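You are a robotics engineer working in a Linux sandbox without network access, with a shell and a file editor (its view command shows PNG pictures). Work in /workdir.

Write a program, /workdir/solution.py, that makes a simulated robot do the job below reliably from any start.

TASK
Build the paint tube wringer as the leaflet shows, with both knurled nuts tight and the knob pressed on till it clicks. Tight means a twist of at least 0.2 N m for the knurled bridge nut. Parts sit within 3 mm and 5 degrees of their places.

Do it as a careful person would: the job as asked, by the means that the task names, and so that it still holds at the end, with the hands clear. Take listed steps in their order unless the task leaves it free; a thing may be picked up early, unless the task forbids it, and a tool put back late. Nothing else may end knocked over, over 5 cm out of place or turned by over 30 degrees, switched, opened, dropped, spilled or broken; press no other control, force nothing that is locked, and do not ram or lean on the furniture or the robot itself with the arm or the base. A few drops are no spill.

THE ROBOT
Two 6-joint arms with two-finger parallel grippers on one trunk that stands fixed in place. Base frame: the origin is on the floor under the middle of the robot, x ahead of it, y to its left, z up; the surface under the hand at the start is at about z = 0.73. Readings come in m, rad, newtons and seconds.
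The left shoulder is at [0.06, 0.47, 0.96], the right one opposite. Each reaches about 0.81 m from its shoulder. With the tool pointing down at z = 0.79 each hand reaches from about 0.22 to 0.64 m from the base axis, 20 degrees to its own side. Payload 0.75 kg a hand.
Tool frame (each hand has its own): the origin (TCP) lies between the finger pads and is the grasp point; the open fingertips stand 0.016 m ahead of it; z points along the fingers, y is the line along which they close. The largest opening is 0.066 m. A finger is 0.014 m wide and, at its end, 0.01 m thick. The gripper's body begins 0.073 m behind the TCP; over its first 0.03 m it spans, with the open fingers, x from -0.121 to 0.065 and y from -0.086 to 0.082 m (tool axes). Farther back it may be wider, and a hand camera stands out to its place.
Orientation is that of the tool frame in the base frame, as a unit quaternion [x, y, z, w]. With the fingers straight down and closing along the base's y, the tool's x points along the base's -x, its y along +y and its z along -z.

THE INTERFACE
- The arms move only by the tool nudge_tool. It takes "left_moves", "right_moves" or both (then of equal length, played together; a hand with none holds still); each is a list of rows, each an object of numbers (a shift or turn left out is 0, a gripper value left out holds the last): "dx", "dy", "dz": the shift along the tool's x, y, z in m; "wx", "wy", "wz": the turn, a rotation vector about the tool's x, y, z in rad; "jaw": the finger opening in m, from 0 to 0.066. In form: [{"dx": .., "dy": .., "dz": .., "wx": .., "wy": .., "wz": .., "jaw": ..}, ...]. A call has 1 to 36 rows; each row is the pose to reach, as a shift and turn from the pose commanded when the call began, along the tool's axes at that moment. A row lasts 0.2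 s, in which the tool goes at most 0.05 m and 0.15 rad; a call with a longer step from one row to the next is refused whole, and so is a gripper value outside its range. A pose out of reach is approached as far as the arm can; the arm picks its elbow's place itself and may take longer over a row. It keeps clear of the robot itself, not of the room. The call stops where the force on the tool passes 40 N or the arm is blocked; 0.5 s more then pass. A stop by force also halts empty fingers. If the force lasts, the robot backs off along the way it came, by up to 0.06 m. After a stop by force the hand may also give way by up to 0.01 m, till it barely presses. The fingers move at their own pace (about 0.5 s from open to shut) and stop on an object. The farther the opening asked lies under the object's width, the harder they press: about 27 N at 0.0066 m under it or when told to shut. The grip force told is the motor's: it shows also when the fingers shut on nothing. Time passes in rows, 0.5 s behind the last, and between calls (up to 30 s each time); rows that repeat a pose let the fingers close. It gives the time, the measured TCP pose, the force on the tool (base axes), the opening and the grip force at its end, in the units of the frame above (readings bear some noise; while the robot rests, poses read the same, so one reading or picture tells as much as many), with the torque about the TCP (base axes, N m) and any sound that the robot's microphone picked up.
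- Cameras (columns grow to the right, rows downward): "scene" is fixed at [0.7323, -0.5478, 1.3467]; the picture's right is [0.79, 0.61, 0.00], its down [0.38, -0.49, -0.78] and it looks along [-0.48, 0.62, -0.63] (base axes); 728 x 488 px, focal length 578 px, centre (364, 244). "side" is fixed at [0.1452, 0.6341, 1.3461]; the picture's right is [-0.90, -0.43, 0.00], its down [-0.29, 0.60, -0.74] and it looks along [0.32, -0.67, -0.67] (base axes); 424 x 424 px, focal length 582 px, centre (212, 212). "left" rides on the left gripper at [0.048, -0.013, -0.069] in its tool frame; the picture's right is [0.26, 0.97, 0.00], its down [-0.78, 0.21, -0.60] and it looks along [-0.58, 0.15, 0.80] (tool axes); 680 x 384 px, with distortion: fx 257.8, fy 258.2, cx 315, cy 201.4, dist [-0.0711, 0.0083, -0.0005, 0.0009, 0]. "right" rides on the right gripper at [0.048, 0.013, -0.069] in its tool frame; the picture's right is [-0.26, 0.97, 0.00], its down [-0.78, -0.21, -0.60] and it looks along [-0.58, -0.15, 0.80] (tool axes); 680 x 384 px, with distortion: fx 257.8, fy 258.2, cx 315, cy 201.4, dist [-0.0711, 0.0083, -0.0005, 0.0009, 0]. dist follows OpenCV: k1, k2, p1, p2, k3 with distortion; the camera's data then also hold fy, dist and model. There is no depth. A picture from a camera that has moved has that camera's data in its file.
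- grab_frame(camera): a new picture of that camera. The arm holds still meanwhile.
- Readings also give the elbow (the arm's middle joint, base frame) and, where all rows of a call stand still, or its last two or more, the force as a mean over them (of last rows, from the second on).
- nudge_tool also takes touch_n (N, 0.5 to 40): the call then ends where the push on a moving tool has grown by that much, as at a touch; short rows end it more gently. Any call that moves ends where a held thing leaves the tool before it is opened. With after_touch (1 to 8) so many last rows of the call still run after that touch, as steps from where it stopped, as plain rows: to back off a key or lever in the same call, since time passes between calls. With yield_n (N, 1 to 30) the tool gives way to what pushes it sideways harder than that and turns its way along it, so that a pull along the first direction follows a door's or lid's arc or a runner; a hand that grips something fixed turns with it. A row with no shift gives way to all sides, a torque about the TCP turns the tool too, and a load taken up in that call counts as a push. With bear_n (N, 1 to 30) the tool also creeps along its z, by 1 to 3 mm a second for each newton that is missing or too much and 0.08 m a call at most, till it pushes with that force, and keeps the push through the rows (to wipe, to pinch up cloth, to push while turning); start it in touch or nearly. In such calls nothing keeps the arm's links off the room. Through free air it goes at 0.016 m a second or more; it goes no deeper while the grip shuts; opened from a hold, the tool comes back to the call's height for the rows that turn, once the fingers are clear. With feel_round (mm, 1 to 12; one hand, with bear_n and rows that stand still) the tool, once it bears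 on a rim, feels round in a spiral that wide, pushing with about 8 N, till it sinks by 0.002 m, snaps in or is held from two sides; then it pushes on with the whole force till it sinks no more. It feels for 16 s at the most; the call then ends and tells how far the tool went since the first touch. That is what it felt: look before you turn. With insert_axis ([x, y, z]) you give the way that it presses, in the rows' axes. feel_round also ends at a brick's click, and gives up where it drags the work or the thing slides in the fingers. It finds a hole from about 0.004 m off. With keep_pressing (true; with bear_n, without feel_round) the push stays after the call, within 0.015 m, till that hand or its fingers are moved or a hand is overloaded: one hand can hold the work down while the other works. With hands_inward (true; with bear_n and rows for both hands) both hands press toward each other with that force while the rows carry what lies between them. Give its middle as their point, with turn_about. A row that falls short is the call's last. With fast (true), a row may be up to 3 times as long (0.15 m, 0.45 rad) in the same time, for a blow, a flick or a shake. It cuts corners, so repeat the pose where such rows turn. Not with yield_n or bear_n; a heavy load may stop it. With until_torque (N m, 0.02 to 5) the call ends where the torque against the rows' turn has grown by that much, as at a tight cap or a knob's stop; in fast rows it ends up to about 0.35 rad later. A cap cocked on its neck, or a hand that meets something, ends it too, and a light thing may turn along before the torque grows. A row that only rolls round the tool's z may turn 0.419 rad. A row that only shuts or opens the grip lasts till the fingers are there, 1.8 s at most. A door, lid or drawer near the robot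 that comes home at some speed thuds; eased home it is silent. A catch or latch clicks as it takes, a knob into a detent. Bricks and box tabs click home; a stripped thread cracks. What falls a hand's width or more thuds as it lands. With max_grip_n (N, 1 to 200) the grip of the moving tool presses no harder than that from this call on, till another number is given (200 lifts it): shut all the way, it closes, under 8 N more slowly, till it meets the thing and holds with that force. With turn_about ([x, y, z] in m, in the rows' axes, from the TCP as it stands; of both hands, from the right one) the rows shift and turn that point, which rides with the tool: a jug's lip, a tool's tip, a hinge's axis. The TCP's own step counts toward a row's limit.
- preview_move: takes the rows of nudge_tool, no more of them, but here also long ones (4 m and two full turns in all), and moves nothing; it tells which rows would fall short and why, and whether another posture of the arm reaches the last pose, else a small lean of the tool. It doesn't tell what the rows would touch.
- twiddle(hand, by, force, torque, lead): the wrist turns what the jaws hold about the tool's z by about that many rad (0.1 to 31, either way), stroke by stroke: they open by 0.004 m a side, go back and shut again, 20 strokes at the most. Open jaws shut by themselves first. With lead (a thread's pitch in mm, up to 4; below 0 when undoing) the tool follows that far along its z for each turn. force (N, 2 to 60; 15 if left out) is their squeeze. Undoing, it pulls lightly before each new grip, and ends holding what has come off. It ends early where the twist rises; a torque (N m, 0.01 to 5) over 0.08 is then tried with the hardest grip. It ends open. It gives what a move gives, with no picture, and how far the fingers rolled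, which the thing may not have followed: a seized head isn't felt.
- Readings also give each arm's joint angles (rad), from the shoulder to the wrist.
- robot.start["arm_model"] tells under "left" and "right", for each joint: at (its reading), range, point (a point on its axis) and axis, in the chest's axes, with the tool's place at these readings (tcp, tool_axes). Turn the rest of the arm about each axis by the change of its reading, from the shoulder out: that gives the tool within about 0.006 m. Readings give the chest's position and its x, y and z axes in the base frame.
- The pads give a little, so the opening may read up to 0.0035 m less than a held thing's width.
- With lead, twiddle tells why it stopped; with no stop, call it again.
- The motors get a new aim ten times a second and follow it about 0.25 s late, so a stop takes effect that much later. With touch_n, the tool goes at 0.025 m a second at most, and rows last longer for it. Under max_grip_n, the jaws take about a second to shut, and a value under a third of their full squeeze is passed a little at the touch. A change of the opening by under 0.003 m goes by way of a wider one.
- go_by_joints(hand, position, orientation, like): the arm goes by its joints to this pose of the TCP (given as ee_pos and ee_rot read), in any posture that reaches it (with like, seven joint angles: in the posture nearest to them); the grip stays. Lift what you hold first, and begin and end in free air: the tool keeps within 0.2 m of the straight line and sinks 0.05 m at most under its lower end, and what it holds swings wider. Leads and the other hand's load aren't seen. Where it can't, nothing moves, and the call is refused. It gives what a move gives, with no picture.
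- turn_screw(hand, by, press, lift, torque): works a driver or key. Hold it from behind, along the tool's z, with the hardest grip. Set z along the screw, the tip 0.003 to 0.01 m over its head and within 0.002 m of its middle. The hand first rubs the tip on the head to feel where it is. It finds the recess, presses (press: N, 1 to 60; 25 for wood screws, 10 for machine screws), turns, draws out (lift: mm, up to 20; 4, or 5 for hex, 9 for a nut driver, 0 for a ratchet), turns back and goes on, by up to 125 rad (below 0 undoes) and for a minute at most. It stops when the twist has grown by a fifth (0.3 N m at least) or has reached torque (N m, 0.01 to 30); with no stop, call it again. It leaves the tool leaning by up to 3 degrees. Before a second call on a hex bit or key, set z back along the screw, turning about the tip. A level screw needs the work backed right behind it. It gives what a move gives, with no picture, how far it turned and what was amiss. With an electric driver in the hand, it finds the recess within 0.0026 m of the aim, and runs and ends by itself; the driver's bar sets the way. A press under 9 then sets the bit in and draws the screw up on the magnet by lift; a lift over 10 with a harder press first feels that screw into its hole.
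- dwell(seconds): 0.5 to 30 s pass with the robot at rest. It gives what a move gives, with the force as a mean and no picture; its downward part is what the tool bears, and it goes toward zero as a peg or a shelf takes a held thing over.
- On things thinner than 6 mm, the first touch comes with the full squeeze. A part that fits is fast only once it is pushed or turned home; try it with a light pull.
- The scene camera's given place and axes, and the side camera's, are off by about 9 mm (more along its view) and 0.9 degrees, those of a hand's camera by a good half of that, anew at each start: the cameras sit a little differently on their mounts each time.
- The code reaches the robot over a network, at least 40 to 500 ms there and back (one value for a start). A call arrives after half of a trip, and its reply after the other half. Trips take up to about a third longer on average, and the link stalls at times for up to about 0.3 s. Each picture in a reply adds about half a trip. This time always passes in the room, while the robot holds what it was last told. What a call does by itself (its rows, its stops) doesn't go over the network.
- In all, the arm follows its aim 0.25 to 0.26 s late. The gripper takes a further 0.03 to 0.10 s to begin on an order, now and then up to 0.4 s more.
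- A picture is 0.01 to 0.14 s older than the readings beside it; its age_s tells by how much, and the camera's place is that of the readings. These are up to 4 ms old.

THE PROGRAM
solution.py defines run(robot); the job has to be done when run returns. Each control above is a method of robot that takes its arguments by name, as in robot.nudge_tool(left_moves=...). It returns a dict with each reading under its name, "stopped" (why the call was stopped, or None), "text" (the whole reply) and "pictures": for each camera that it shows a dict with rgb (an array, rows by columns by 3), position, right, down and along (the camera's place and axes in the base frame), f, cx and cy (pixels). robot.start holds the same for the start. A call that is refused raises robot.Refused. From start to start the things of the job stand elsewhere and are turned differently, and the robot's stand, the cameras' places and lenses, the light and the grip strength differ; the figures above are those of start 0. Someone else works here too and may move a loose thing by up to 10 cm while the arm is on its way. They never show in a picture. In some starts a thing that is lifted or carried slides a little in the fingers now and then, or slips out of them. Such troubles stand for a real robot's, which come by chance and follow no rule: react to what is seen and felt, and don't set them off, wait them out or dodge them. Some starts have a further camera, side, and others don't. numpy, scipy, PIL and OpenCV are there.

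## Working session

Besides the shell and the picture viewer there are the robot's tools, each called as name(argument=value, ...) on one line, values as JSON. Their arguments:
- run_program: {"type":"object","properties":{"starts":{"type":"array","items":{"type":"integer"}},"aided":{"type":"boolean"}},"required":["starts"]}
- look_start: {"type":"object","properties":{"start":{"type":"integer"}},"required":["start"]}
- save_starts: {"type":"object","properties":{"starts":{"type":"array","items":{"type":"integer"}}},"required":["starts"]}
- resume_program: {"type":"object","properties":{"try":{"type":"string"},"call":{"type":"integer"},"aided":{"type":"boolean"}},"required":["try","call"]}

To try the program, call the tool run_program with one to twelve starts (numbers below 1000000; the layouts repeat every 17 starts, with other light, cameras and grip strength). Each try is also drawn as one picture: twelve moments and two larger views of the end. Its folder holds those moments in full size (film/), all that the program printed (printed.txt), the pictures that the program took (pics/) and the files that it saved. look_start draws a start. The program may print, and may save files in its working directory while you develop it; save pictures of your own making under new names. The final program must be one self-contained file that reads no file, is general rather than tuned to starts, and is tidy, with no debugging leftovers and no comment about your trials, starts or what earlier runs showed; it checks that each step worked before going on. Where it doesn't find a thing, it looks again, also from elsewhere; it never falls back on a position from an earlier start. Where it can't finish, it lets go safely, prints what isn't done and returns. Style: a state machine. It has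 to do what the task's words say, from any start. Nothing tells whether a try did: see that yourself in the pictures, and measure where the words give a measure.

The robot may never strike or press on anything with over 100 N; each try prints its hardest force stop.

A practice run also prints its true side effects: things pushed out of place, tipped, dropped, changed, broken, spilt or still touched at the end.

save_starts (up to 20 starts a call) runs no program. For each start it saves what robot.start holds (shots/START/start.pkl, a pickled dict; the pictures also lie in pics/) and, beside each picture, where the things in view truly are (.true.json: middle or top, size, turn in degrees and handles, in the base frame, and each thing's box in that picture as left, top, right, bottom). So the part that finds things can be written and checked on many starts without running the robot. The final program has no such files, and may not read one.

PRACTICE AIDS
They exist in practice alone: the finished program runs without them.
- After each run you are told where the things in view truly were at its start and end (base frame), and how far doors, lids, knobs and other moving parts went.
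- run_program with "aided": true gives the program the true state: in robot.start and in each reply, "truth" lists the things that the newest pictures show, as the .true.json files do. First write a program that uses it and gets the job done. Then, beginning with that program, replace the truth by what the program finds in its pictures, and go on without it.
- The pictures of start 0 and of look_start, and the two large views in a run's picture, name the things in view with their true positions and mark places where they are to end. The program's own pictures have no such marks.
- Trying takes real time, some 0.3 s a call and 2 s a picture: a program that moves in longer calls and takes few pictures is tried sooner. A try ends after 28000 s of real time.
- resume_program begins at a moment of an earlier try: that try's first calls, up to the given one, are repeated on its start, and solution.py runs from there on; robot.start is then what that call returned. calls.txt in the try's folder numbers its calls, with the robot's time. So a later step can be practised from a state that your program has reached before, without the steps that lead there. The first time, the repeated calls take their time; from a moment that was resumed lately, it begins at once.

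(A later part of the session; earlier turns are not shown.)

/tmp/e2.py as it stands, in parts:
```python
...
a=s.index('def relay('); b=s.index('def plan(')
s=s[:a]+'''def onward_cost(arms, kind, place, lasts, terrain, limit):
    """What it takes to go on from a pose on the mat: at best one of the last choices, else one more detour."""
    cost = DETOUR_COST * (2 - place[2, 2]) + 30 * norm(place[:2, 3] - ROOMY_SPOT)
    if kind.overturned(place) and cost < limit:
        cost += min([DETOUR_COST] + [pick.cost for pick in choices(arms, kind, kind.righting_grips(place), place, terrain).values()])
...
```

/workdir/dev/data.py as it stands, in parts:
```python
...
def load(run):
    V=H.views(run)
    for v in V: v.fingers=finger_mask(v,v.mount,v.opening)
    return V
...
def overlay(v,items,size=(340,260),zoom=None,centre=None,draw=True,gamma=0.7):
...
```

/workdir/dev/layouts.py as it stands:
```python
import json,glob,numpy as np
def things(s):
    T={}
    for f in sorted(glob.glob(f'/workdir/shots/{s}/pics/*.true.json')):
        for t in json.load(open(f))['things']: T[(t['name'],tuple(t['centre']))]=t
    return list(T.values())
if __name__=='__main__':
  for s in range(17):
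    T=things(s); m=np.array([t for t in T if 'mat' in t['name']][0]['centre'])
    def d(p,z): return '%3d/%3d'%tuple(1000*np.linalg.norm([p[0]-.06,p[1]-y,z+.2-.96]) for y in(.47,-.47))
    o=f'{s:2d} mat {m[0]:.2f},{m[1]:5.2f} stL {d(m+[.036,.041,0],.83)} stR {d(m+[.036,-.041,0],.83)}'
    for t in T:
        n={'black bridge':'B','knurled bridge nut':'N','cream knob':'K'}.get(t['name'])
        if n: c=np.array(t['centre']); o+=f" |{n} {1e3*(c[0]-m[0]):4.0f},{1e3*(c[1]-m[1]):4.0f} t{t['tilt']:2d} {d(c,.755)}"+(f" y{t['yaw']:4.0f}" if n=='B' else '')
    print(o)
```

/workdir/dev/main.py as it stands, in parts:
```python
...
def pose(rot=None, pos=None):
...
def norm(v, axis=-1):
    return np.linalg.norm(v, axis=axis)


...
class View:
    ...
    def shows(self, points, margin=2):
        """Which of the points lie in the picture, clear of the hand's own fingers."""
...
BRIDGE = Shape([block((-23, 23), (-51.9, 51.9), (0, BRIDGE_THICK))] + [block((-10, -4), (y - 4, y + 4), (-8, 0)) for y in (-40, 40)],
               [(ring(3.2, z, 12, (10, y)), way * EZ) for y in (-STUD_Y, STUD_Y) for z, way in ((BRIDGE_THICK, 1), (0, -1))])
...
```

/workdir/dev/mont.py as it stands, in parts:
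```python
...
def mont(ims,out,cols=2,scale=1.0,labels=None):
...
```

run_program(starts=[113,114,115,116,117,118,119,120,121,122,123,124])

```text
start 113: the program ran to its end; ended at 2304 s after 1103 calls; force stops 0; side effects: none; picture: runs/047_start113/film.png
truly, at the start (base frame, m): steel drive roller middle [0.43, 0.143, 0.753], turned 0.0 degrees; brass roller middle [0.53, 0.155, 0.753], turned 0.0 degrees; black bridge middle [0.509, -0.171, 0.746], turned 122.0 degrees; knurled bridge nut middle [0.599, -0.097, 0.745], turned 52.0 degrees; knurled bridge nut middle [0.347, -0.053, 0.745], turned 133.0 degrees; cream knob middle [0.597, -0.182, 0.749], turned -157.0 degrees; wringer frame middle [0.493, -0.02, 0.784], turned -90.0 degrees; wringer work mat middle [0.49, -0.02, 0.743], turned -90.0 degrees
truly, at the end (base frame, m): steel drive roller middle [0.512, -0.031, 0.776], turned 1.0 degrees; brass roller middle [0.511, -0.019, 0.797], turned 1.0 degrees; black bridge middle [0.518, -0.02, 0.812], turned -90.0 degrees; knurled bridge nut middle [0.529, -0.06, 0.828], turned 62.0 degrees; knurled bridge nut middle [0.528, 0.02, 0.828], turned -159.0 degrees; cream knob middle [0.513, -0.085, 0.776], turned -179.0 degrees
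Trouble: stopped in row 11 (right hand): the held thing left the tool; the commanded pose is now the measured one
Trouble: stopped in row 10 (right hand): the held thing left the tool; the commanded pose is now the measured one
Trouble: the right nut left the fingers
The wringer is built.

start 114: the program ran to its end; ended at 1935 s after 912 calls; force stops 0; side effects: none; picture: runs/047_start114/film.png
truly, at the start (base frame, m): steel drive roller middle [0.38, 0.243, 0.753], turned 0.0 degrees; brass roller middle [0.48, 0.255, 0.753], turned 0.0 degrees; black bridge middle [0.579, 0.029, 0.745], turned 89.0 degrees; knurled bridge nut middle [0.556, 0.238, 0.745], turned 107.0 degrees; knurled bridge nut middle [0.339, -0.135, 0.745], turned 161.0 degrees; cream knob middle [0.384, -0.251, 0.741], turned -108.0 degrees; wringer frame middle [0.443, 0.08, 0.784], turned -90.0 degrees; wringer work mat middle [0.44, 0.08, 0.743], turned -90.0 degrees
truly, at the end (base frame, m): steel drive roller middle [0.458, 0.069, 0.776], turned -2.0 degrees; brass roller middle [0.459, 0.081, 0.797], turned -2.0 degrees; black bridge middle [0.465, 0.08, 0.812], turned -92.0 degrees; knurled bridge nut middle [0.477, 0.119, 0.828], turned -173.0 degrees; knurled bridge nut middle [0.474, 0.039, 0.828], turned -148.0 degrees; cream knob middle [0.456, 0.015, 0.776], turned -2.0 degrees
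Trouble: the bridge left the fingers
The wringer is built.

start 115: the program ran to its end; ended at 1447 s after 659 calls; force stops 0; side effects: none; picture: runs/047_start115/film.png
truly, at the start (base frame, m): steel drive roller middle [0.329, 0.243, 0.753], turned 0.0 degrees; brass roller middle [0.429, 0.255, 0.753], turned 0.0 degrees; black bridge middle [0.486, -0.179, 0.743], turned 178.0 degrees; knurled bridge nut middle [0.375, -0.178, 0.745], turned -135.0 degrees; knurled bridge nut middle [0.53, 0.004, 0.745], turned 105.0 degrees; cream knob middle [0.323, -0.112, 0.749], turned -116.0 degrees; wringer frame middle [0.392, 0.08, 0.784], turned -90.0 degrees; wringer work mat middle [0.39, 0.08, 0.743], turned -90.0 degrees
truly, at the end (base frame, m): steel drive roller middle [0.41, 0.07, 0.776], turned 0.0 degrees; brass roller middle [0.41, 0.08, 0.797], turned 0.0 degrees; black bridge middle [0.417, 0.081, 0.812], turned -90.0 degrees; knurled bridge nut middle [0.427, 0.041, 0.828], turned 32.0 degrees; knurled bridge nut middle [0.427, 0.121, 0.828], turned -112.0 degrees; cream knob middle [0.41, 0.016, 0.776], turned -180.0 degrees; wringer frame middle [0.392, 0.08, 0.784], turned -90.0 degrees
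The wringer is built.

start 116: the program ran to its end; ended at 1460 s after 833 calls; force stops 0; side effects: none; picture: runs/047_start116/film.png
truly, at the start (base frame, m): steel drive roller middle [0.38, 0.193, 0.753], turned 0.0 degrees; brass roller middle [0.48, 0.205, 0.753], turned 0.0 degrees; black bridge middle [0.392, -0.234, 0.742], turned -126.0 degrees; knurled bridge nut middle [0.542, 0.128, 0.745], turned 9.0 degrees; knurled bridge nut middle [0.56, 0.065, 0.745], turned -9.0 degrees; cream knob middle [0.298, -0.117, 0.749], turned -80.0 degrees; wringer frame middle [0.443, 0.03, 0.784], turned -90.0 degrees; wringer work mat middle [0.44, 0.03, 0.743], turned -90.0 degrees; wringer leaflet middle [0.733, -0.072, 0.863], turned -92.0 degrees
truly, at the end (base frame, m): steel drive roller middle [0.462, 0.018, 0.776], turned 0.0 degrees; brass roller middle [0.462, 0.03, 0.797], turned -1.0 degrees; black bridge middle [0.469, 0.028, 0.812], turned -91.0 degrees; knurled bridge nut middle [0.48, 0.069, 0.828], turned 120.0 degrees; knurled bridge nut middle [0.478, -0.011, 0.828], turned 52.0 degrees; cream knob middle [0.461, -0.036, 0.776], turned 0.0 degrees
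Trouble: the left nut left the fingers
The wringer is built.

start 117: the program ran to its end; ended at 1470 s after 864 calls; force stops 0; side effects: none; picture: runs/047_start117/film.png
truly, at the start (base frame, m): steel drive roller middle [0.38, 0.143, 0.753], turned 0.0 degrees; brass roller middle [0.48, 0.155, 0.753], turned 0.0 degrees; black bridge middle [0.496, -0.248, 0.747], turned 14.0 degrees; knurled bridge nut middle [0.54, -0.098, 0.745], turned 62.0 degrees; knurled bridge nut middle [0.438, -0.129, 0.745], turned -52.0 degrees; cream knob middle [0.305, -0.291, 0.744], turned -115.0 degrees; wringer frame middle [0.443, -0.02, 0.784], turned -90.0 degrees; wringer work mat middle [0.44, -0.02, 0.743], turned -90.0 degrees; wringer leaflet middle [0.746, -0.029, 0.863], turned -86.0 degrees
truly, at the end (base frame, m): steel drive roller middle [0.464, -0.034, 0.776], turned 0.0 degrees; brass roller middle [0.464, -0.022, 0.797], turned -1.0 degrees; black bridge middle [0.471, -0.024, 0.812], turned -91.0 degrees; knurled bridge nut middle [0.481, 0.016, 0.828], turned 55.0 degrees; knurled bridge nut middle [0.48, -0.064, 0.828], turned -4.0 degrees; cream knob middle [0.464, -0.088, 0.776], turned 180.0 degrees
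Trouble: the left nut left the fingers
The wringer is built.

start 118: the program ran to its end; ended at 1478 s after 705 calls; force stops 0; side effects: none; picture: runs/047_start118/film.png
truly, at the start (base frame, m): steel drive roller middle [0.38, 0.293, 0.753], turned 0.0 degrees; brass roller middle [0.48, 0.305, 0.753], turned 0.0 degrees; black bridge middle [0.476, -0.146, 0.742], turned -86.0 degrees; knurled bridge nut middle [0.564, 0.186, 0.745], turned 178.0 degrees; knurled bridge nut middle [0.331, 0.088, 0.745], turned 36.0 degrees; cream knob middle [0.314, 0.251, 0.749], turned 142.0 degrees; wringer frame middle [0.443, 0.13, 0.784], turned -90.0 degrees; wringer work mat middle [0.44, 0.13, 0.743], turned -90.0 degrees; wringer leaflet middle [0.766, 0.138, 0.863], turned -90.0 degrees
truly, at the end (base frame, m): steel drive roller middle [0.459, 0.12, 0.776], turned 0.0 degrees; brass roller middle [0.459, 0.131, 0.797], turned 0.0 degrees; black bridge middle [0.467, 0.13, 0.812], turned -90.0 degrees; knurled bridge nut middle [0.477, 0.17, 0.828], turned 104.0 degrees; knurled bridge nut middle [0.476, 0.09, 0.828], turned -138.0 degrees; cream knob middle [0.459, 0.066, 0.776], turned 0.0 degrees; wringer frame middle [0.442, 0.131, 0.784], turned -90.0 degrees; wringer work mat middle [0.44, 0.13, 0.743], turned -90.0 degrees
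Trouble: stopped in row 8 (left hand): the held thing left the tool; the commanded pose is now the measured one
The wringer is built.

start 119: the program ran to its end; ended at 1491 s after 788 calls; force stops 0; side effects: none; picture: runs/047_start119/film.png
truly, at the start (base frame, m): steel drive roller middle [0.33, 0.193, 0.753], turned 0.0 degrees; brass roller middle [0.43, 0.205, 0.753], turned 0.0 degrees; black bridge middle [0.416, -0.229, 0.742], turned 139.0 degrees; knurled bridge nut middle [0.492, 0.107, 0.745], turned -39.0 degrees; knurled bridge nut middle [0.276, -0.217, 0.745], turned -24.0 degrees; cream knob middle [0.283, 0.055, 0.749], turned -49.0 degrees; wringer frame middle [0.392, 0.03, 0.784], turned -90.0 degrees; wringer work mat middle [0.39, 0.03, 0.743], turned -90.0 degrees; wringer leaflet middle [0.701, -0.055, 0.863], turned -95.0 degrees
truly, at the end (base frame, m): steel drive roller middle [0.409, 0.018, 0.776], turned 0.0 degrees; brass roller middle [0.409, 0.03, 0.797], turned 0.0 degrees; black bridge middle [0.416, 0.029, 0.812], turned -90.0 degrees; knurled bridge nut middle [0.426, 0.069, 0.828], turned 146.0 degrees; knurled bridge nut middle [0.426, -0.011, 0.828], turned 17.0 degrees; cream knob middle [0.409, -0.036, 0.776], turned -180.0 degrees
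Trouble: stopped in row 15 (right hand): the held thing left the tool; the commanded pose is now the measured one
Trouble: stopped in row 7 (right hand): the held thing left the tool; the commanded pose is now the measured one
The wringer is built.

start 120: the program ran to its end; ended at 1527 s after 860 calls; force stops 0; side effects: none; picture: runs/047_start120/film.png
truly, at the start (base frame, m): steel drive roller middle [0.379, 0.193, 0.753], turned 0.0 degrees; brass roller middle [0.479, 0.205, 0.753], turned 0.0 degrees; black bridge middle [0.439, -0.191, 0.745], turned 120.0 degrees; knurled bridge nut middle [0.325, -0.029, 0.745], turned 34.0 degrees; knurled bridge nut middle [0.561, -0.05, 0.745], turned -42.0 degrees; cream knob middle [0.543, 0.115, 0.749], turned 130.0 degrees; wringer frame middle [0.442, 0.03, 0.784], turned -90.0 degrees; wringer work mat middle [0.44, 0.03, 0.743], turned -90.0 degrees
truly, at the end (base frame, m): steel drive roller middle [0.459, 0.017, 0.776], turned -2.0 degrees; brass roller middle [0.46, 0.029, 0.797], turned -2.0 degrees; black bridge middle [0.466, 0.029, 0.812], turned -92.0 degrees; knurled bridge nut middle [0.477, 0.068, 0.828], turned -44.0 degrees; knurled bridge nut middle [0.475, -0.012, 0.828], turned -40.0 degrees; cream knob middle [0.458, -0.037, 0.776], turned -2.0 degrees
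The wringer is built.

start 121: the program ran to its end; ended at 1424 s after 836 calls; force stops 0; side effects: none; picture: runs/047_start121/film.png
truly, at the start (base frame, m): steel drive roller middle [0.43, 0.243, 0.753], turned 0.0 degrees; brass roller middle [0.53, 0.255, 0.753], turned 0.0 degrees; black bridge middle [0.395, -0.186, 0.738], turned -7.0 degrees; knurled bridge nut middle [0.596, 0.234, 0.745], turned -30.0 degrees; knurled bridge nut middle [0.346, -0.103, 0.745], turned 99.0 degrees; cream knob middle [0.637, -0.026, 0.749], turned 9.0 degrees; wringer frame middle [0.493, 0.08, 0.784], turned -90.0 degrees; wringer work mat middle [0.49, 0.08, 0.743], turned -90.0 degrees
truly, at the end (base frame, m): steel drive roller middle [0.511, 0.07, 0.776], turned -1.0 degrees; brass roller middle [0.511, 0.081, 0.797], turned 0.0 degrees; black bridge middle [0.519, 0.08, 0.812], turned -90.0 degrees; knurled bridge nut middle [0.528, 0.121, 0.828], turned 7.0 degrees; knurled bridge nut middle [0.528, 0.041, 0.828], turned 126.0 degrees; cream knob middle [0.51, 0.016, 0.776], turned -1.0 degrees
The wringer is built.

start 122: the program ran to its end; ended at 1453 s after 806 calls; force stops 0; side effects: none; picture: runs/047_start122/film.png
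truly, at the start (base frame, m): steel drive roller middle [0.279, 0.193, 0.753], turned 0.0 degrees; brass roller middle [0.379, 0.205, 0.753], turned 0.0 degrees; black bridge middle [0.46, 0.038, 0.745], turned 67.0 degrees; knurled bridge nut middle [0.214, -0.218, 0.745], turned -92.0 degrees; knurled bridge nut middle [0.303, -0.12, 0.745], turned 69.0 degrees; cream knob middle [0.397, -0.085, 0.749], turned -129.0 degrees; wringer frame middle [0.342, 0.03, 0.784], turned -90.0 degrees; wringer work mat middle [0.34, 0.03, 0.743], turned -90.0 degrees; wringer leaflet middle [0.637, 0.119, 0.863], turned -89.0 degrees
truly, at the end (base frame, m): steel drive roller middle [0.361, 0.018, 0.776], turned -1.0 degrees; brass roller middle [0.361, 0.03, 0.797], turned -1.0 degrees; black bridge middle [0.369, 0.029, 0.812], turned -91.0 degrees; knurled bridge nut middle [0.378, -0.011, 0.828], turned -151.0 degrees; knurled bridge nut middle [0.379, 0.069, 0.828], turned 98.0 degrees; cream knob middle [0.361, -0.036, 0.776], turned -1.0 degrees
The wringer is built.

start 123: the program ran to its end; ended at 1307 s after 638 calls; force stops 0; side effects: none; picture: runs/047_start123/film.png
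truly, at the start (base frame, m): steel drive roller middle [0.329, 0.243, 0.753], turned 0.0 degrees; brass roller middle [0.429, 0.255, 0.753], turned 0.0 degrees; black bridge middle [0.485, -0.026, 0.745], turned -20.0 degrees; knurled bridge nut middle [0.378, -0.126, 0.745], turned 38.0 degrees; knurled bridge nut middle [0.244, -0.077, 0.745], turned 97.0 degrees; cream knob middle [0.292, 0.021, 0.749], turned 163.0 degrees; wringer frame middle [0.392, 0.08, 0.784], turned -90.0 degrees; wringer work mat middle [0.39, 0.08, 0.743], turned -90.0 degrees; wringer leaflet middle [0.693, 0.116, 0.863], turned -88.0 degrees
truly, at the end (base frame, m): steel drive roller middle [0.411, 0.069, 0.776], turned 0.0 degrees; brass roller middle [0.411, 0.08, 0.797], turned 0.0 degrees; black bridge middle [0.418, 0.079, 0.812], turned -90.0 degrees; knurled bridge nut middle [0.428, 0.039, 0.828], turned 27.0 degrees; knurled bridge nut middle [0.428, 0.119, 0.828], turned 147.0 degrees; cream knob middle [0.412, 0.015, 0.776], turned 0.0 degrees
The wringer is built.

start 124: the program ran to its end; ended at 1113 s after 633 calls; force stops 0; side effects: none; picture: runs/047_start124/film.png
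truly, at the start (base frame, m): steel drive roller middle [0.28, 0.293, 0.753], turned 0.0 degrees; brass roller middle [0.38, 0.305, 0.753], turned 0.0 degrees; black bridge middle [0.373, -0.01, 0.747], turned -79.0 degrees; knurled bridge nut middle [0.476, -0.028, 0.745], turned 47.0 degrees; knurled bridge nut middle [0.278, -0.016, 0.745], turned -6.0 degrees; cream knob middle [0.298, -0.143, 0.744], turned -23.0 degrees; wringer frame middle [0.343, 0.13, 0.784], turned -90.0 degrees; wringer work mat middle [0.34, 0.13, 0.743], turned -90.0 degrees; wringer leaflet middle [0.652, 0.098, 0.863], turned -96.0 degrees
truly, at the end (base frame, m): steel drive roller middle [0.359, 0.118, 0.776], turned 0.0 degrees; brass roller middle [0.359, 0.129, 0.797], turned 0.0 degrees; black bridge middle [0.366, 0.13, 0.812], turned -90.0 degrees; knurled bridge nut middle [0.376, 0.09, 0.828], turned 158.0 degrees; knurled bridge nut middle [0.376, 0.17, 0.828], turned 137.0 degrees; cream knob middle [0.359, 0.064, 0.776], turned 0.0 degrees; wringer frame middle [0.342, 0.13, 0.784], turned -90.0 degrees; wringer work mat middle [0.34, 0.13, 0.743], turned -90.0 degrees
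The wringer is built.
```

```bash
cd /workdir; ls runs/047_start113; cat dev/tw.py; echo ----; head -c 1500 runs/047_start113/calls.txt
```

```text
calls.txt
film
film.png
pics
printed.txt
solution.py
import sys,glob,re
for f in sorted(glob.glob(f'/workdir/runs/{sys.argv[1]}/log.txt')):
    mode=None; o=''; cur=[]
    def flush():
        global cur,o
        if cur: o+=f' {len(cur)}:{max(c[1] for c in cur):.2f}'+('s' if cur[-1][2] else '')+f'w{max(c[3] for c in cur):.1f}'
        cur=[]
    for l in open(f):
        w=l.split()
        if len(w)<2: continue
        if w[1]=='arc': o+=f'\n   arc{w[2]} lean{w[3]}'
        if w[1]=='==':
            flush(); mode=w[4]
            if mode=='tighten_nut': o+=' ||'
        if w[1]=='stroke':
            g=[float(x) for x in re.search(r'\[(.*)\|',l).group(1).split()]
            if cur and float(w[2])<=cur[-1][0] : flush()
            if mode=='tighten_nut' or w[-1]=='True' or cur: cur.append((float(w[2]),float(w[-2]),w[-1]=='True',(g[0]**2+g[1]**2)**.5))
        if w[1]=='measure' and 'nut' in l: flush()
    print(f.split('/')[3],o)
----
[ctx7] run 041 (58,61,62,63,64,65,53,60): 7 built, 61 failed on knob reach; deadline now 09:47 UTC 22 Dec
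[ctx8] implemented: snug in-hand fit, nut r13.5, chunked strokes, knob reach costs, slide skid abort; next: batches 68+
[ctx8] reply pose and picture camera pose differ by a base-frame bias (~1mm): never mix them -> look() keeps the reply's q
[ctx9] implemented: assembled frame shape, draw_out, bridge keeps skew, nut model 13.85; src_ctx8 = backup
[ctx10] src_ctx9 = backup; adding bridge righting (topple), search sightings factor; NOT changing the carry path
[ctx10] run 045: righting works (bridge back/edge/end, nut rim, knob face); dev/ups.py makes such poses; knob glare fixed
1 3.6 s go_by_joints
2 4.5 s go_by_joints
3 9.3 s nudge_tool
4 12.5 s nudge_tool
5 12.7 s grab_frame
6 16.9 s nudge_tool
7 17.1 s grab_frame
8 21.0 s nudge_tool
9 21.1 s grab_frame
10 27.4 s nudge_tool
11 27.5 s grab_frame
12 32.6 s nudge_tool
13 32.8 s grab_frame
14 37.4 s nudge_tool
15 37.6 s grab_frame
16 43.1 s nudge_tool
17 43.3 s grab_frame
18 47.1 s nudge_tool
19 47.3 s grab_frame
20 52.1 s nudge_tool
21 52.2 s grab_frame
22 57.9 s nudge_tool
23 58.1 s grab_frame
24 66.0 s nudge_tool
25 66.1 s grab_frame
26 69.5 s nudge_tool
27 69.6 s grab_frame
28 77.0 s nudge_tool
29 77.2 s grab_frame
30 79.9 s nudge_tool
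31 80.0 s grab_frame
32 84.0 s nudge_tool
33 84.2 s grab_frame
34 88.4 s nudge_tool
35 88.6 s grab_frame
36 91.2 s nudge_tool
37 91.3 s grab_frame
38 95.6 s nudge_tool
39 95.8 s grab_frame
40 103.3 s nudge_tool
41 107.5 s nudge_tool
42 107.7 s grab_frame
43 111.6 s nudge_tool
44 111.8 s grab_frame
45 115.7 s nudge_tool
46 115.8 s grab_frame
47 122.2 s nudge_tool
48 122.4 s grab_frame
49 127.3 s nudge_tool
50 127.4 s grab_frame
51 132.0 s nudge_tool
52 132.1 s grab_frame
53 137.6 s nudge_tool
54 137.8 s grab_frame
55 141.6 s nudge_tool
56 141.7 s grab_frame
57 146.3 s nudge_tool
58 146.5 s grab_frame
59 151.8 s nudge_tool
60 152.0 s grab_frame
61 159.8 s nudge_tool
62 160.0 s grab_frame
63 163.5 s nudge_tool
64 163.6 s grab_frame
65 170.8 s nudge_tool
66 171.0 s grab_frame
67 173.5 s nudge_tool
68 173.7 s grab_frame
69 177.9 s nudge_tool
70 178.0 s grab_frame
71 182.
```

View /workdir/runs/047_start113/film.png

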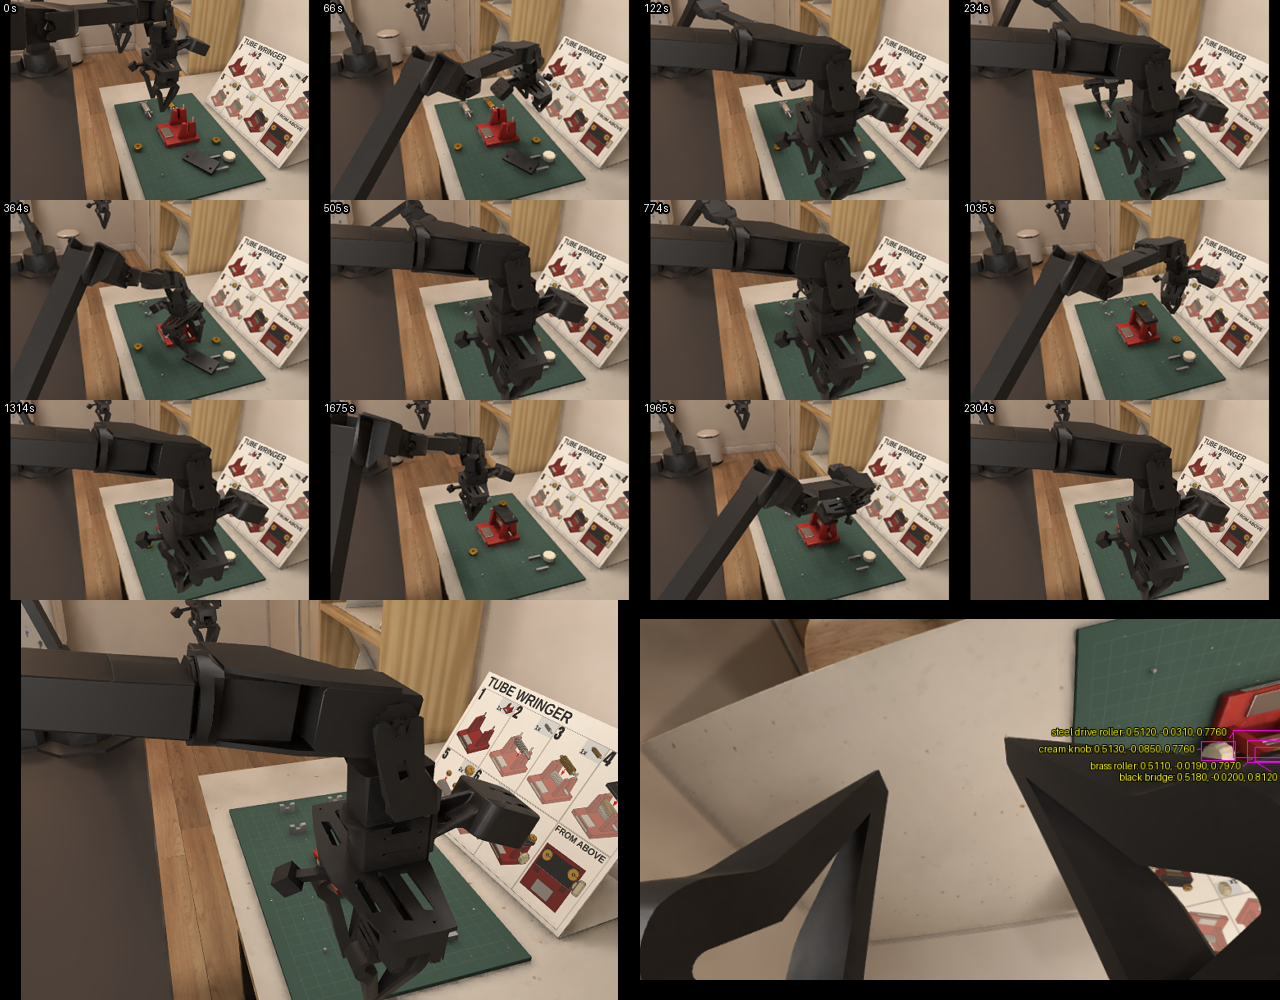

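```bash
cd /workdir; cp -r src src_ctx10; grep -vE "settle|candidates" runs/046_start93/log.txt | tail -40 | cut -c1-220; ls runs/046_start93 runs/046_start93/views | tail -30; cat dev/mo.py
```

```text
165 relay inf
165 plan inf None None None
165 TROUBLE no hand can take the bridge
165 == state 165 recover
203 found frame <-0.2,0.2,-0.0 y0 t0> 0.578
203 found steel roller <-60.2,175.0,14.7 y0 t89> 0.74
203 found brass roller <39.7,175.0,14.7 y0 t89> 0.674
203 found bridge <42.1,-101.8,16.8 y119 t21> 0.549
203 found left nut <107.2,-103.9,-0.0 y-0 t0> 0.729
203 found right nut <1.7,-99.6,4.2 y-55 t7> 0.499
203 found knob <72.1,-231.1,0.0 y0 t0> 0.634
203 == state 203 lower_in
203 relay inf
203 plan inf None None None
203 TROUBLE no hand can take the bridge
203 == state 203 recover
242 found frame <-0.1,0.2,-0.0 y0 t0> 0.583
242 found steel roller <-60.2,175.0,14.8 y0 t89> 0.735
242 found brass roller <39.7,175.0,14.7 y0 t89> 0.676
242 found bridge <42.1,-101.8,16.8 y119 t21> 0.555
242 found left nut <107.2,-103.9,-0.0 y-0 t0> 0.727
242 found right nut <1.6,-99.4,4.1 y-53 t7> 0.507
242 found knob <72.1,-231.1,0.0 y0 t0> 0.634
242 == state 242 lower_in
242 relay inf
242 plan inf None None None
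242 TROUBLE no hand can take the bridge
242 == state 242 recover
280 found frame <-0.1,0.2,-0.0 y0 t0> 0.58
280 found steel roller <-60.3,174.9,14.7 y0 t89> 0.734
280 found brass roller <39.7,175.0,14.5 y0 t89> 0.656
280 found bridge <42.1,-101.8,16.8 y119 t21> 0.553
280 found left nut <107.2,-103.9,-0.0 y-0 t0> 0.715
280 found right nut <1.8,-99.7,4.3 y-62 t8> 0.498
280 found knob <72.1,-231.1,0.0 y0 t0> 0.633
280 == state 280 lower_in
280 relay inf
280 plan inf None None None
280 TROUBLE no hand can take the bridge
280 == state 280 give_up
0214.pkl
0216.pkl
0218.pkl
0220.pkl
0222.pkl
0224.pkl
0228.pkl
0230.pkl
0232.pkl
0234.pkl
0236.pkl
0238.pkl
0240.pkl
0242.pkl
0249.pkl
0251.pkl
0253.pkl
0255.pkl
0257.pkl
0259.pkl
0261.pkl
0263.pkl
0266.pkl
0268.pkl
0270.pkl
0272.pkl
0274.pkl
0276.pkl
0278.pkl
0280.pkl
from data import *
ims=[]
for c in eval(sys.argv[2]):
    v=H.load(f'/workdir/runs/{sys.argv[1]}/views/{c:04d}.pkl')
    im=np.ascontiguousarray(v.rgb[...,::-1]); v.fingers=np.zeros((384,680),bool)
    pts=np.concatenate([np.linspace([sx*.17,-.26,0],[sx*.17,.26,0],200) for sx in(-1,1)]+[np.linspace([-.17,sy*.26,0],[.17,sy*.26,0],200) for sy in(-1,1)]+[FIXTURES.corners])
    for p in v.project(pts[v.shows(pts)]): cv2.circle(im,tuple(p.round().astype(int)),1,(0,0,255),-1)
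    cv2.putText(im,f'{c} {v.located}',(4,14),0,.5,(0,255,255)); ims.append(im)
mont(ims,'/workdir/v/a.png',2)
```

```bash
cd /workdir/dev; cat data.py harness.py | head -120; cat go.py; cat pr.py
```

```text
import sys; sys.path.insert(0,'/workdir/dev')
from exp import *
from mont import mont
import layouts,glob
def load(run):
    V=H.views(run)
    for v in V: v.fingers=finger_mask(v,v.mount,v.opening)
    return V
def true_things(s):
    T=layouts.things(s%17); m=np.array([t for t in T if 'mat' in t['name']][0]['centre']); m[2]=0.738
    return [(t['name'],np.array(t['centre'])-m,t) for t in T]
def overlay(v,items,size=(340,260),zoom=None,centre=None,draw=True,gamma=0.7):
    sh,pl=items[0]; px=v.project(carry(pl,sh.corners)); c=(px.min(0)+px.max(0))/2 if centre is None else v.project(np.array(centre))
    z=zoom or min(6,0.85*min(np.array(size)/(px.max(0)-px.min(0))))
    M=np.array([[z,0,size[0]/2-z*c[0]],[0,z,size[1]/2-z*c[1]]])
    im=cv2.warpAffine((255*(v.rgb[...,::-1]/255)**gamma).astype(np.uint8),M,size,flags=cv2.INTER_CUBIC)
    for k,(sh,pl) in enumerate(items if draw else []):
        P,T,o=sh.edges(pl,v,items[:k]+items[k+1:])
        for p,oo in zip(v.project(P)@M[:,:2].T+M[:,2],o): cv2.circle(im,tuple((p*8).round().astype(int)),6,(255,255,0) if oo else (0,255,0),-1,cv2.LINE_AA,3)
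    return im
def refine(build,P,groups,free,iters=6,spread=None,span=4):
    """groups: [[pose, views, others]]; refines the named params together with the poses"""
    P=dict(P)
    for it in range(iters):
        sh=build(**P); V0=sh.corners
        # barycentric weights of samples
        W=np.zeros((len(sh.points),len(V0)))
        for i,(p,t) in enumerate(zip(sh.points,sh.tangents)):
            on=np.nonzero(norm(np.cross(V0-p,t))<2e-7)[0]; s=(V0[on]-p)@t
            if (s<0).any() and (s>0).any():
                a=on[s<0][s[s<0].argmax()]; b=on[s>0][s[s>0].argmin()]; sa,sb=s[s<0].max(),s[s>0].min(); W[i,a]=sb/(sb-sa); W[i,b]=-sa/(sb-sa)
        hole=W.sum(1)==0; D=[]
        for k in free:
            s2=build(**{**P,k:P[k]+0.01}); d=W@(s2.corners-V0)/0.01
            if hole.any(): d[hole]=(s2.points[-hole.sum():]-sh.points[hole])/0.01
            D.append(d)
        D=np.array(D); N=np.eye(len(free))/1.5**2; g=np.zeros(len(free)); sc=[]
        for G in groups:
            sp=G[3] if len(G)>3 else spread
            G[0],s=fit(sh,G[0],G[1],sp,G[2],spans=(span,3)); sc.append(s); pl=G[0]; A=[];b=[];w=[]
            for v in G[1]:
                pts,tan,_=sh.edges(pl,v,G[2])
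                if not len(pts): continue
                idx=np.array([norm(sh.points-p).argmin() for p in carry(inverse(pl),pts)])
                px,ac,off,st=edge_peaks(v,pts,tan,span)
                sl=np.stack([((v.project(pts+1e-5*e)-px)*ac).sum(1) for e in np.eye(3)],1)/1e-5
                width=1.6 if it<iters//2 else 0.9
                be=st*np.exp(-(off/width)**2/2); be/=be.sum(1,keepdims=True)+0.15
                A.append(np.c_[np.einsum('kij,ij->ik',D[:,idx]@pl[:3,:3].T,sl),sl,np.cross(pts-pl[:3,3],sl)]); b.append((be*off).sum(1)); w.append(be.sum(1))
            A,b,w=map(np.concatenate,(A,b,w)); n=len(free); Hh=A.T@(A*w[:,None]); gg=A.T@b
            Hp=Hh[n:,n:]+np.diag(1/np.array(sp)**2); K=Hh[:n,n:]@np.linalg.inv(Hp)
            N+=Hh[:n,:n]-K@Hh[n:,:n]; g+=gg[:n]-K@gg[n:]
        d=np.linalg.solve(N,g)
        for k,x in zip(free,d): P[k]=round(P[k]+1.3*x,3)
    print('scores',np.array(sc)); print({k:(round(float(P[k]),2),round(float(s),2)) for k,s in zip(free,np.sqrt(np.diag(np.linalg.inv(N))))})
    return P
"""dev only: logs views, counts calls, pickles state"""
import pickle, sys, os, time, copy, numpy as np
np.set_printoptions(precision=1,suppress=True,linewidth=190)
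import main
class Proxy:
    def __init__(s,robot): s._r=robot; s.start=robot.start; s.Refused=robot.Refused; s.n=0; s.truth=robot.start.get('truth'); s.f=open('replies.txt','a'); s.clock=0
    def __getattr__(s,k):
        if k.startswith('__'): raise AttributeError(k)
        def f(**kw):
            r=getattr(s._r,k)(**kw)
            s.n+=1
            if r.get('truth'): s.truth=r['truth']
            s.clock=r.get('clock',s.clock)
            sides=[x for x in('left','right') if x+'_moves' in kw or kw.get('hand')==x] or ['left','right']
            t=[l for l in r['text'].splitlines() if not l.startswith(('chest','left_elbow','right_elbow','truth','left_ee_rot','right_ee_rot')+tuple(x+'_' for x in('left','right') if x not in sides))]
            print(s.n,k,{a:(b if not a.endswith('moves') else len(b)) for a,b in kw.items()},' | '.join(t),file=s.f,flush=True)
            odd=[l for l in t if not l.startswith(('left_','right_','clock','taken','left joints','right joints'))]
            if odd: main.LOG('!!',*odd)
            return r
        return f
def consts():
    d={}
    for k,v in vars(main).items():
        if isinstance(v,(main.Shape,main.Kind)): d[id(v)]=k
    return d
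class P(pickle.Pickler):
    def persistent_id(s,o): return 'robot' if isinstance(o,Proxy) else s.c.get(id(o))
def dump(o,name):
    with open(name,'wb') as f: p=P(f); p.c=consts(); p.dump(o)
def load(name,robot=None):
    class U(pickle.Unpickler):
        def persistent_load(s,i): return robot if i=='robot' else getattr(main,i)
    with open(name,'rb') as f: return U(f).load()
def log_views(main):
    look=main.Arm.look
    def f(self,*a,**k):
        v=look(self,*a,**k); v.side=self.side; v.call=self.robot.n; v.opening=self.opening; v.truth=self.robot.truth; v.mount=self.model.mount
        w=copy.copy(v); w.__dict__.pop('soft',None); w.fingers=None
        os.makedirs('views',exist_ok=True); dump(w,f'views/{v.call:04d}.pkl')
        if not v.located: main.LOG('(unlocated)')
        return v
    main.Arm.look=f
    send=main.Arm._send
    def h(self,commands,**k):
        r=send(self,commands,**k)
        with open('moves.pkl','ab') as f: pickle.dump(dict(n=self.robot.n,side=self.side,ok=r,cmd=np.array([main.backward(self.shoulder,c) for c in commands]),q=self.q,force=self.force,torque=self.torque,aim=self.aim,ways=self.ways,lag=self.friction.state.copy(),shoulder=self.shoulder,clock=self.robot.clock),f)
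        return r
    main.Arm._send=h
    fit=main.fit
    def g(shape,guess,views,*a,**k):
        r=fit(shape,guess,views,*a,**k)
        if len(views)==1 and hasattr(views[0],'call'):
            with open('fits.pkl','ab') as f: pickle.dump((views[0].call,consts().get(id(shape),'FRAME'),guess,r[0],r[1],views[0].place),f)
        return r
    main.fit=g
def fits(run,name='fits'):
    out=[]
    with open(f'/workdir/runs/{run}/{name}.pkl','rb') as f:
        try:
            while 1: out.append(pickle.load(f))
        except EOFError: return out
def views(run):
    import glob
    return [load(f) for f in sorted(glob.glob(f'/workdir/runs/{run}/views/*.pkl'))]
import sys; sys.path.insert(0,'/workdir/dev')
import resource,main,harness as H,traceback,numpy as np,time
main.MOST_TROUBLES=5
def drive(robot,job,state,until=None):
    t0=time.time()
    try:
        while state and not (until and until in (state.__name__, job.part and job.part.name)):
            state=job.step(state)
            if state and state.__name__!='choose_part': H.save(robot,job,state.__name__+' '+(job.part.name if job.part else ''))
    except Exception as e:
        main.LOG(traceback.format_exc()); print('FAILED',state.__name__,robot.n,repr(e))
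    print('calls',robot.n,'t',robot.clock,'real',int(time.time()-t0),'cpu',int(time.process_time()),'MB',resource.getrusage(0).ru_maxrss>>10)
def resume(robot,run,n,name,until=None):
    robot,job=H.resume(robot,run,n)
    drive(robot,job,getattr(job,name),until)
def whole(robot):
    robot=H.wrap(robot); job=main.Job(robot); drive(robot,job,job.look_round)
# plans the righting of overturned parts at random places: pr.py KIND ATTITUDE N [seed]
from pl import *
import main
name,att,N=sys.argv[1],sys.argv[2],int(sys.argv[3]); rng=np.random.default_rng(int(sys.argv[4]) if len(sys.argv)>4 else 0)
lean=lambda t:np.degrees(angle_between(t[:3,2],-EZ))
K=[p.seat for p in kit()]
for i in range(N):
    s=int(rng.integers(17)); L,R,P,fixed,m=world(s); key={'nut':'nut1'}.get(name,name); kind,p0=P.pop(key)
    P['steel']=(STEEL_KIND,K[0]); P['brass']=(BRASS_KIND,K[1])
    if name!='bridge': P['bridge']=(BRIDGE_KIND,K[2])
    T=Terrain(fixed+[(FRAME,np.eye(4))]+[(k.shape,p) for k,p in P.values()])
    rot={'edge':rot_y(np.pi/2*rng.choice([-1,1])),'back':rot_y(np.pi),'up':BRIDGE_REST if name=='bridge' else np.eye(3)}[att]
    for _ in range(1000):
        xy=p0[:3,3]+np.r_[rng.normal(0,.04,2),0]; place=kind.lying(rot_z(rng.uniform(0,7))@rot,xy,floor_at(xy)); pts=carry(place,kind.shape.points)
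        if T.rise(pts+[0,0,1e-4],.003,True)<=0 and (xy+m)[0]>.2: break
    place=kind.squared(place)
    S={'bridge':K[2],'nut':K[3],'knob':shifted(K[5],[0,-.003,0])}[name]
    puts=turning_choices([L,R],S,T) if kind is NUT_KIND else choices([L,R],kind,kind.fine_grips,S,T,-EY if name=='knob' else EZ)
    o=f'{s:2d} {H.fmt(place)}'; t0=time.time(); cost=[0]; main.LOG=lambda *a: cost.__setitem__(0,min(a[1],cost[0]) if a[0]=='plan' else a[1]) 
    for k in range(5):
        cost[0]=1e9; pk,put=plan([L,R],kind,place,puts,T)
        if pk is None: o+=' NONE'; break
        o+=f' | {cost[0]:.0f} {pk.arm.side[0]}{lean(pk.tool):.0f}'
        if put is not None: o+=f'>{lean(put.tool):.0f} OK'; break
        for h in RELEASE_HEIGHTS:
            _,spot=relay([L,R],kind,place,[Choice(0,pk.arm,pk.grip,pk.tool)],puts,T,height=h)
            if spot is not None: break
        place=kind.squared(kind.at_rest(spot)); o+=f'>{lean(spot@pk.grip.tool):.0f} ({place[0,3]*1e3:.0f},{place[1,3]*1e3:.0f} z{place[2,2]:.1f})'
    print(o,f'{time.time()-t0:.0f}s',flush=True)
```

```bash
cd /workdir/dev; cat pl.py | head -40; cat exp.py | head -50; cat > /tmp/a.py <<'X'
from data import *
V=[v for v in load('046_start93') if v.call>242]
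p=np.array([.042,-.102,.017])
V=sorted(V,key=lambda v:-(v.shows(p[None])[0]/norm(v.place[:3,3]-p)))[:6]
ims=[overlay(v,[(BRIDGE,pose(None,p))],size=(420,300),zoom=2.2,centre=p,draw=False) for v in V]
mont(ims,'/workdir/v/a.png',3)
X
PYTHONPATH=. python3 /tmp/a.py; ls ../runs/046_start93/*.pkl
```

```text
from data import *
import time
SEATS={'steel':pose(ALONG_SHAFT,[.02,0,.038]),'brass':pose(ALONG_SHAFT,[.02,0,.059]),'bridge':pose(None,[.027,0,.074]),'nutL':pose(None,[.037,.04,.0893]),'nutR':pose(None,[.037,-.04,.0893]),'knob':pose(ALONG_SHAFT,[.02,-.048,.038])}
def world(s):
    T=true_things(s); m=np.array([t for t in layouts.things(s%17) if 'mat' in t['name']][0]['centre']); m[2]=.738
    L,R=H.load('/workdir/dev/arms.pkl')
    for a in (L,R): a.model.base_guess=pose(None,-m); a.model._set(np.zeros(18)); a.touch_up=np.eye(4)
    P={}
    for n,c,t in T:
        tilt=np.radians(t['tilt']); tr=turn([tilt,0,0])
        if n=='black bridge': r=rot_z(np.radians(t['yaw']+90))@rot_y(tilt); P['bridge']=(BRIDGE_KIND,pose(r,c-r@[0,0,.0005]))
        if n=='cream knob': P['knob']=(KNOB_KIND,KNOB_KIND.squared(pose(tr,c-tr@[0,0,.011]+[0,0,.001*(tilt>0)])))
        if 'nut' in n: P['nut1' if 'nut1' not in P else 'nut2']=(NUT_KIND,NUT_KIND.squared(pose(tr,c-tr@[0,0,.007])))
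    P['steel']=(STEEL_KIND,pose(ALONG_SHAFT,[-.06,.175,.0145])); P['brass']=(BRASS_KIND,pose(ALONG_SHAFT,[.04,.175,.0145]))
    return L,R,P,[(ROBOT_SLAB,pose(None,-m)),(FIXTURES,np.eye(4))],m
def simulate(L,R,P,fixed,F=np.eye(4)):
    o=''; ks=sorted(['nut1','nut2'],key=lambda k:-P[k][1][1,3]); cost=[0]
    main.LOG=lambda *a: cost.__setitem__(0,a[1])
    lean=lambda t:np.degrees(angle_between(t[:3,2],-EZ))
    for name,seat in (('steel','steel'),('brass','brass'),('bridge','bridge'),(ks[0],'nutL'),(ks[1],'nutR'),('knob','knob')):
        kind,place=P[name]; T=Terrain(fixed+[(FRAME,F)]+[(k.shape,p) for n,(k,p) in P.items() if n!=name])
        K=[p.seat for p in kit()]; S={'steel':K[0],'brass':K[1],'bridge':K[2],'nutL':K[3],'nutR':K[4],'knob':shifted(K[5],[0,-.003,0])}[seat]
        puts=turning_choices([L,R],S,T) if kind is NUT_KIND else choices([L,R],kind,kind.fine_grips,S,T,-EY if name=='knob' else EZ)
        o+=f' |{seat[:4]}'
        for k in range(4):
            pk,put=plan([L,R],kind,place,puts,T)
            if pk is None: o+=' NONE'; break
            o+=f' {cost[0]:.1f}'*(k==0)+f' {pk.arm.side[0]}{lean(pk.tool):.0f}'+'r'*pk.grip.rough
            if put is not None: o+=f'>{lean(put.tool):.0f}'+(f'a{len(put.arc)}' if kind is NUT_KIND else ''); break
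            _,place=relay([L,R],kind,place,[Choice(0,pk.arm,pk.grip,pk.tool)],puts,T)
            o+=f'({place[0,3]*1e3:.0f},{place[1,3]*1e3:.0f})'
        P[name]=(kind,F@S)
    return o
if __name__=='__main__':
  import main
  for s in eval(sys.argv[1]) if len(sys.argv)>1 else range(17):
    L,R,P,fixed,m=world(s); t0=time.time()
    print(f'{s:2d}',simulate(L,R,P,fixed),f'{time.time()-t0:.0f}s',flush=True)
from main import *
import harness as H, main
def ori(yaw=0,pitch=0,roll=0): return rot_z(np.radians(yaw))@DOWN@rot_y(np.radians(pitch))@turn([np.radians(roll),0,0])
def vantage(arm,target,dist,yaw,lean):
    """tool pose looking at the target"""
    R=turn(lean)@rot_z(yaw)@DOWN; C=R@arm.model.mount[:3,:3]
    G=pose(R,target-dist*(C@unit([0,-0.3,1]))-R@arm.model.mount[:3,3]); return G
TOUR=((0.30,0,0,0),(0.26,-50,0,0),(0.22,-100,0,0),(0.22,-40,20,0),(0.22,-10,0,25),(0.22,20,-15,0),(0.22,60,0,0),(0.22,100,0,-10),(0.22,40,10,-20),(0.2,0,0,0))
def calibrate(arm):
    for dist,yaw,lx,ly in TOUR:
        o=arm.outward; az=np.arctan2(*(-arm.root[1::-1]))
        for k in range(12):
            G=vantage(arm,np.array([0,0.06*o,0])+unit(arm.root*[1,1,0])*0.02*k,dist,az+np.radians(yaw)*o,rot_z(az)@np.radians([lx*o,ly,0]))
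            if arm.reaches(G,0.57): break
        else: print('skip'); continue
        G[2,3]=max(G[2,3],0.135)
        arm.move(G,wait=2); pre=arm.model.tool(arm.q)@arm.model.mount; v=arm.look(learn=True); e=gap(v.place,arm.model.tool(arm.q)@arm.model.mount); e0=gap(v.place,pre)
        print(arm.side,v.located,'pre',e0[:3]*1e3,np.degrees(e0[3:]),'post',e[:3]*1e3,'mount',arm.model.values[12:15]*1e3)
def setup(robot):
    robot=H.Proxy(robot); H.log_views(main)
    mat=find_mat([View(p) for p in robot.start['pictures'].values()])
    L,R=Arm(robot,'left',mat),Arm(robot,'right',mat)
    return robot,L,R
def park(a): return a.model.base@pose(DOWN,[0.33,0.45*a.outward,1.0])
def resume(robot,f):
    robot=H.Proxy(robot); H.log_views(main); robot.n=int(f.split('_')[-1].split('.')[0])
    L,R=H.load('/workdir/runs/'+f,robot)[:2]
    return robot,L,R
import layouts,os
def MAT():
    s=int(os.getcwd().split('start')[-1])%17
    m=np.array([t for t in layouts.things(s) if 'mat' in t['name']][0]['centre']); m[2]=0.738; return m
def all_truth(robot,names):
    T={}
    for cam in ('scene','side','left','right'):
        if cam not in robot.start['pictures'] and cam=='side': continue
        robot.grab_frame(camera=cam)
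        for t in robot.truth: T[(t['name'],tuple(t['centre']))]=t
        if all(any(n in k[0] for k in T) for n in names): break
    return list(T.values())
def truth(robot,name,near=None):
    m=MAT(); c=[(np.array(t['centre'])-m,t) for t in all_truth(robot,[name]) if name in t['name']]
    if near is not None: c.sort(key=lambda k:norm(k[0]-near))
    return c[0] if c else (None,None)
def tell(robot,*names):
    m=MAT()
    print('   T',' ; '.join(f"{t['name'].split()[-1]} {((np.array(t['centre'])-m)*1e3).round().astype(int)} y{t['yaw']:.0f} t{t['tilt']}" for t in all_truth(robot,names) if any(n in t['name'] for n in names)))
def up(G,h): return shifted(G,[0,0,h])
def aim_cam(arm,target,eye,roll=0):
    """tool pose with the camera at eye looking at target (target in the free upper part of the picture)"""
../runs/046_start93/fits.pkl
../runs/046_start93/moves.pkl
../runs/046_start93/state_76.pkl
../runs/046_start93/state_88.pklTraceback (most recent call last):
  File "/tmp/a.py", line 1, in <module>
    from data import *
  File "/workdir/dev/data.py", line 2, in <module>
    from exp import *
  File "/workdir/dev/exp.py", line 1, in <module>
    from main import *
  File "/workdir/dev/main.py", line 11, in <module>
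    import cv2
ModuleNotFoundError: No module named 'cv2'
```

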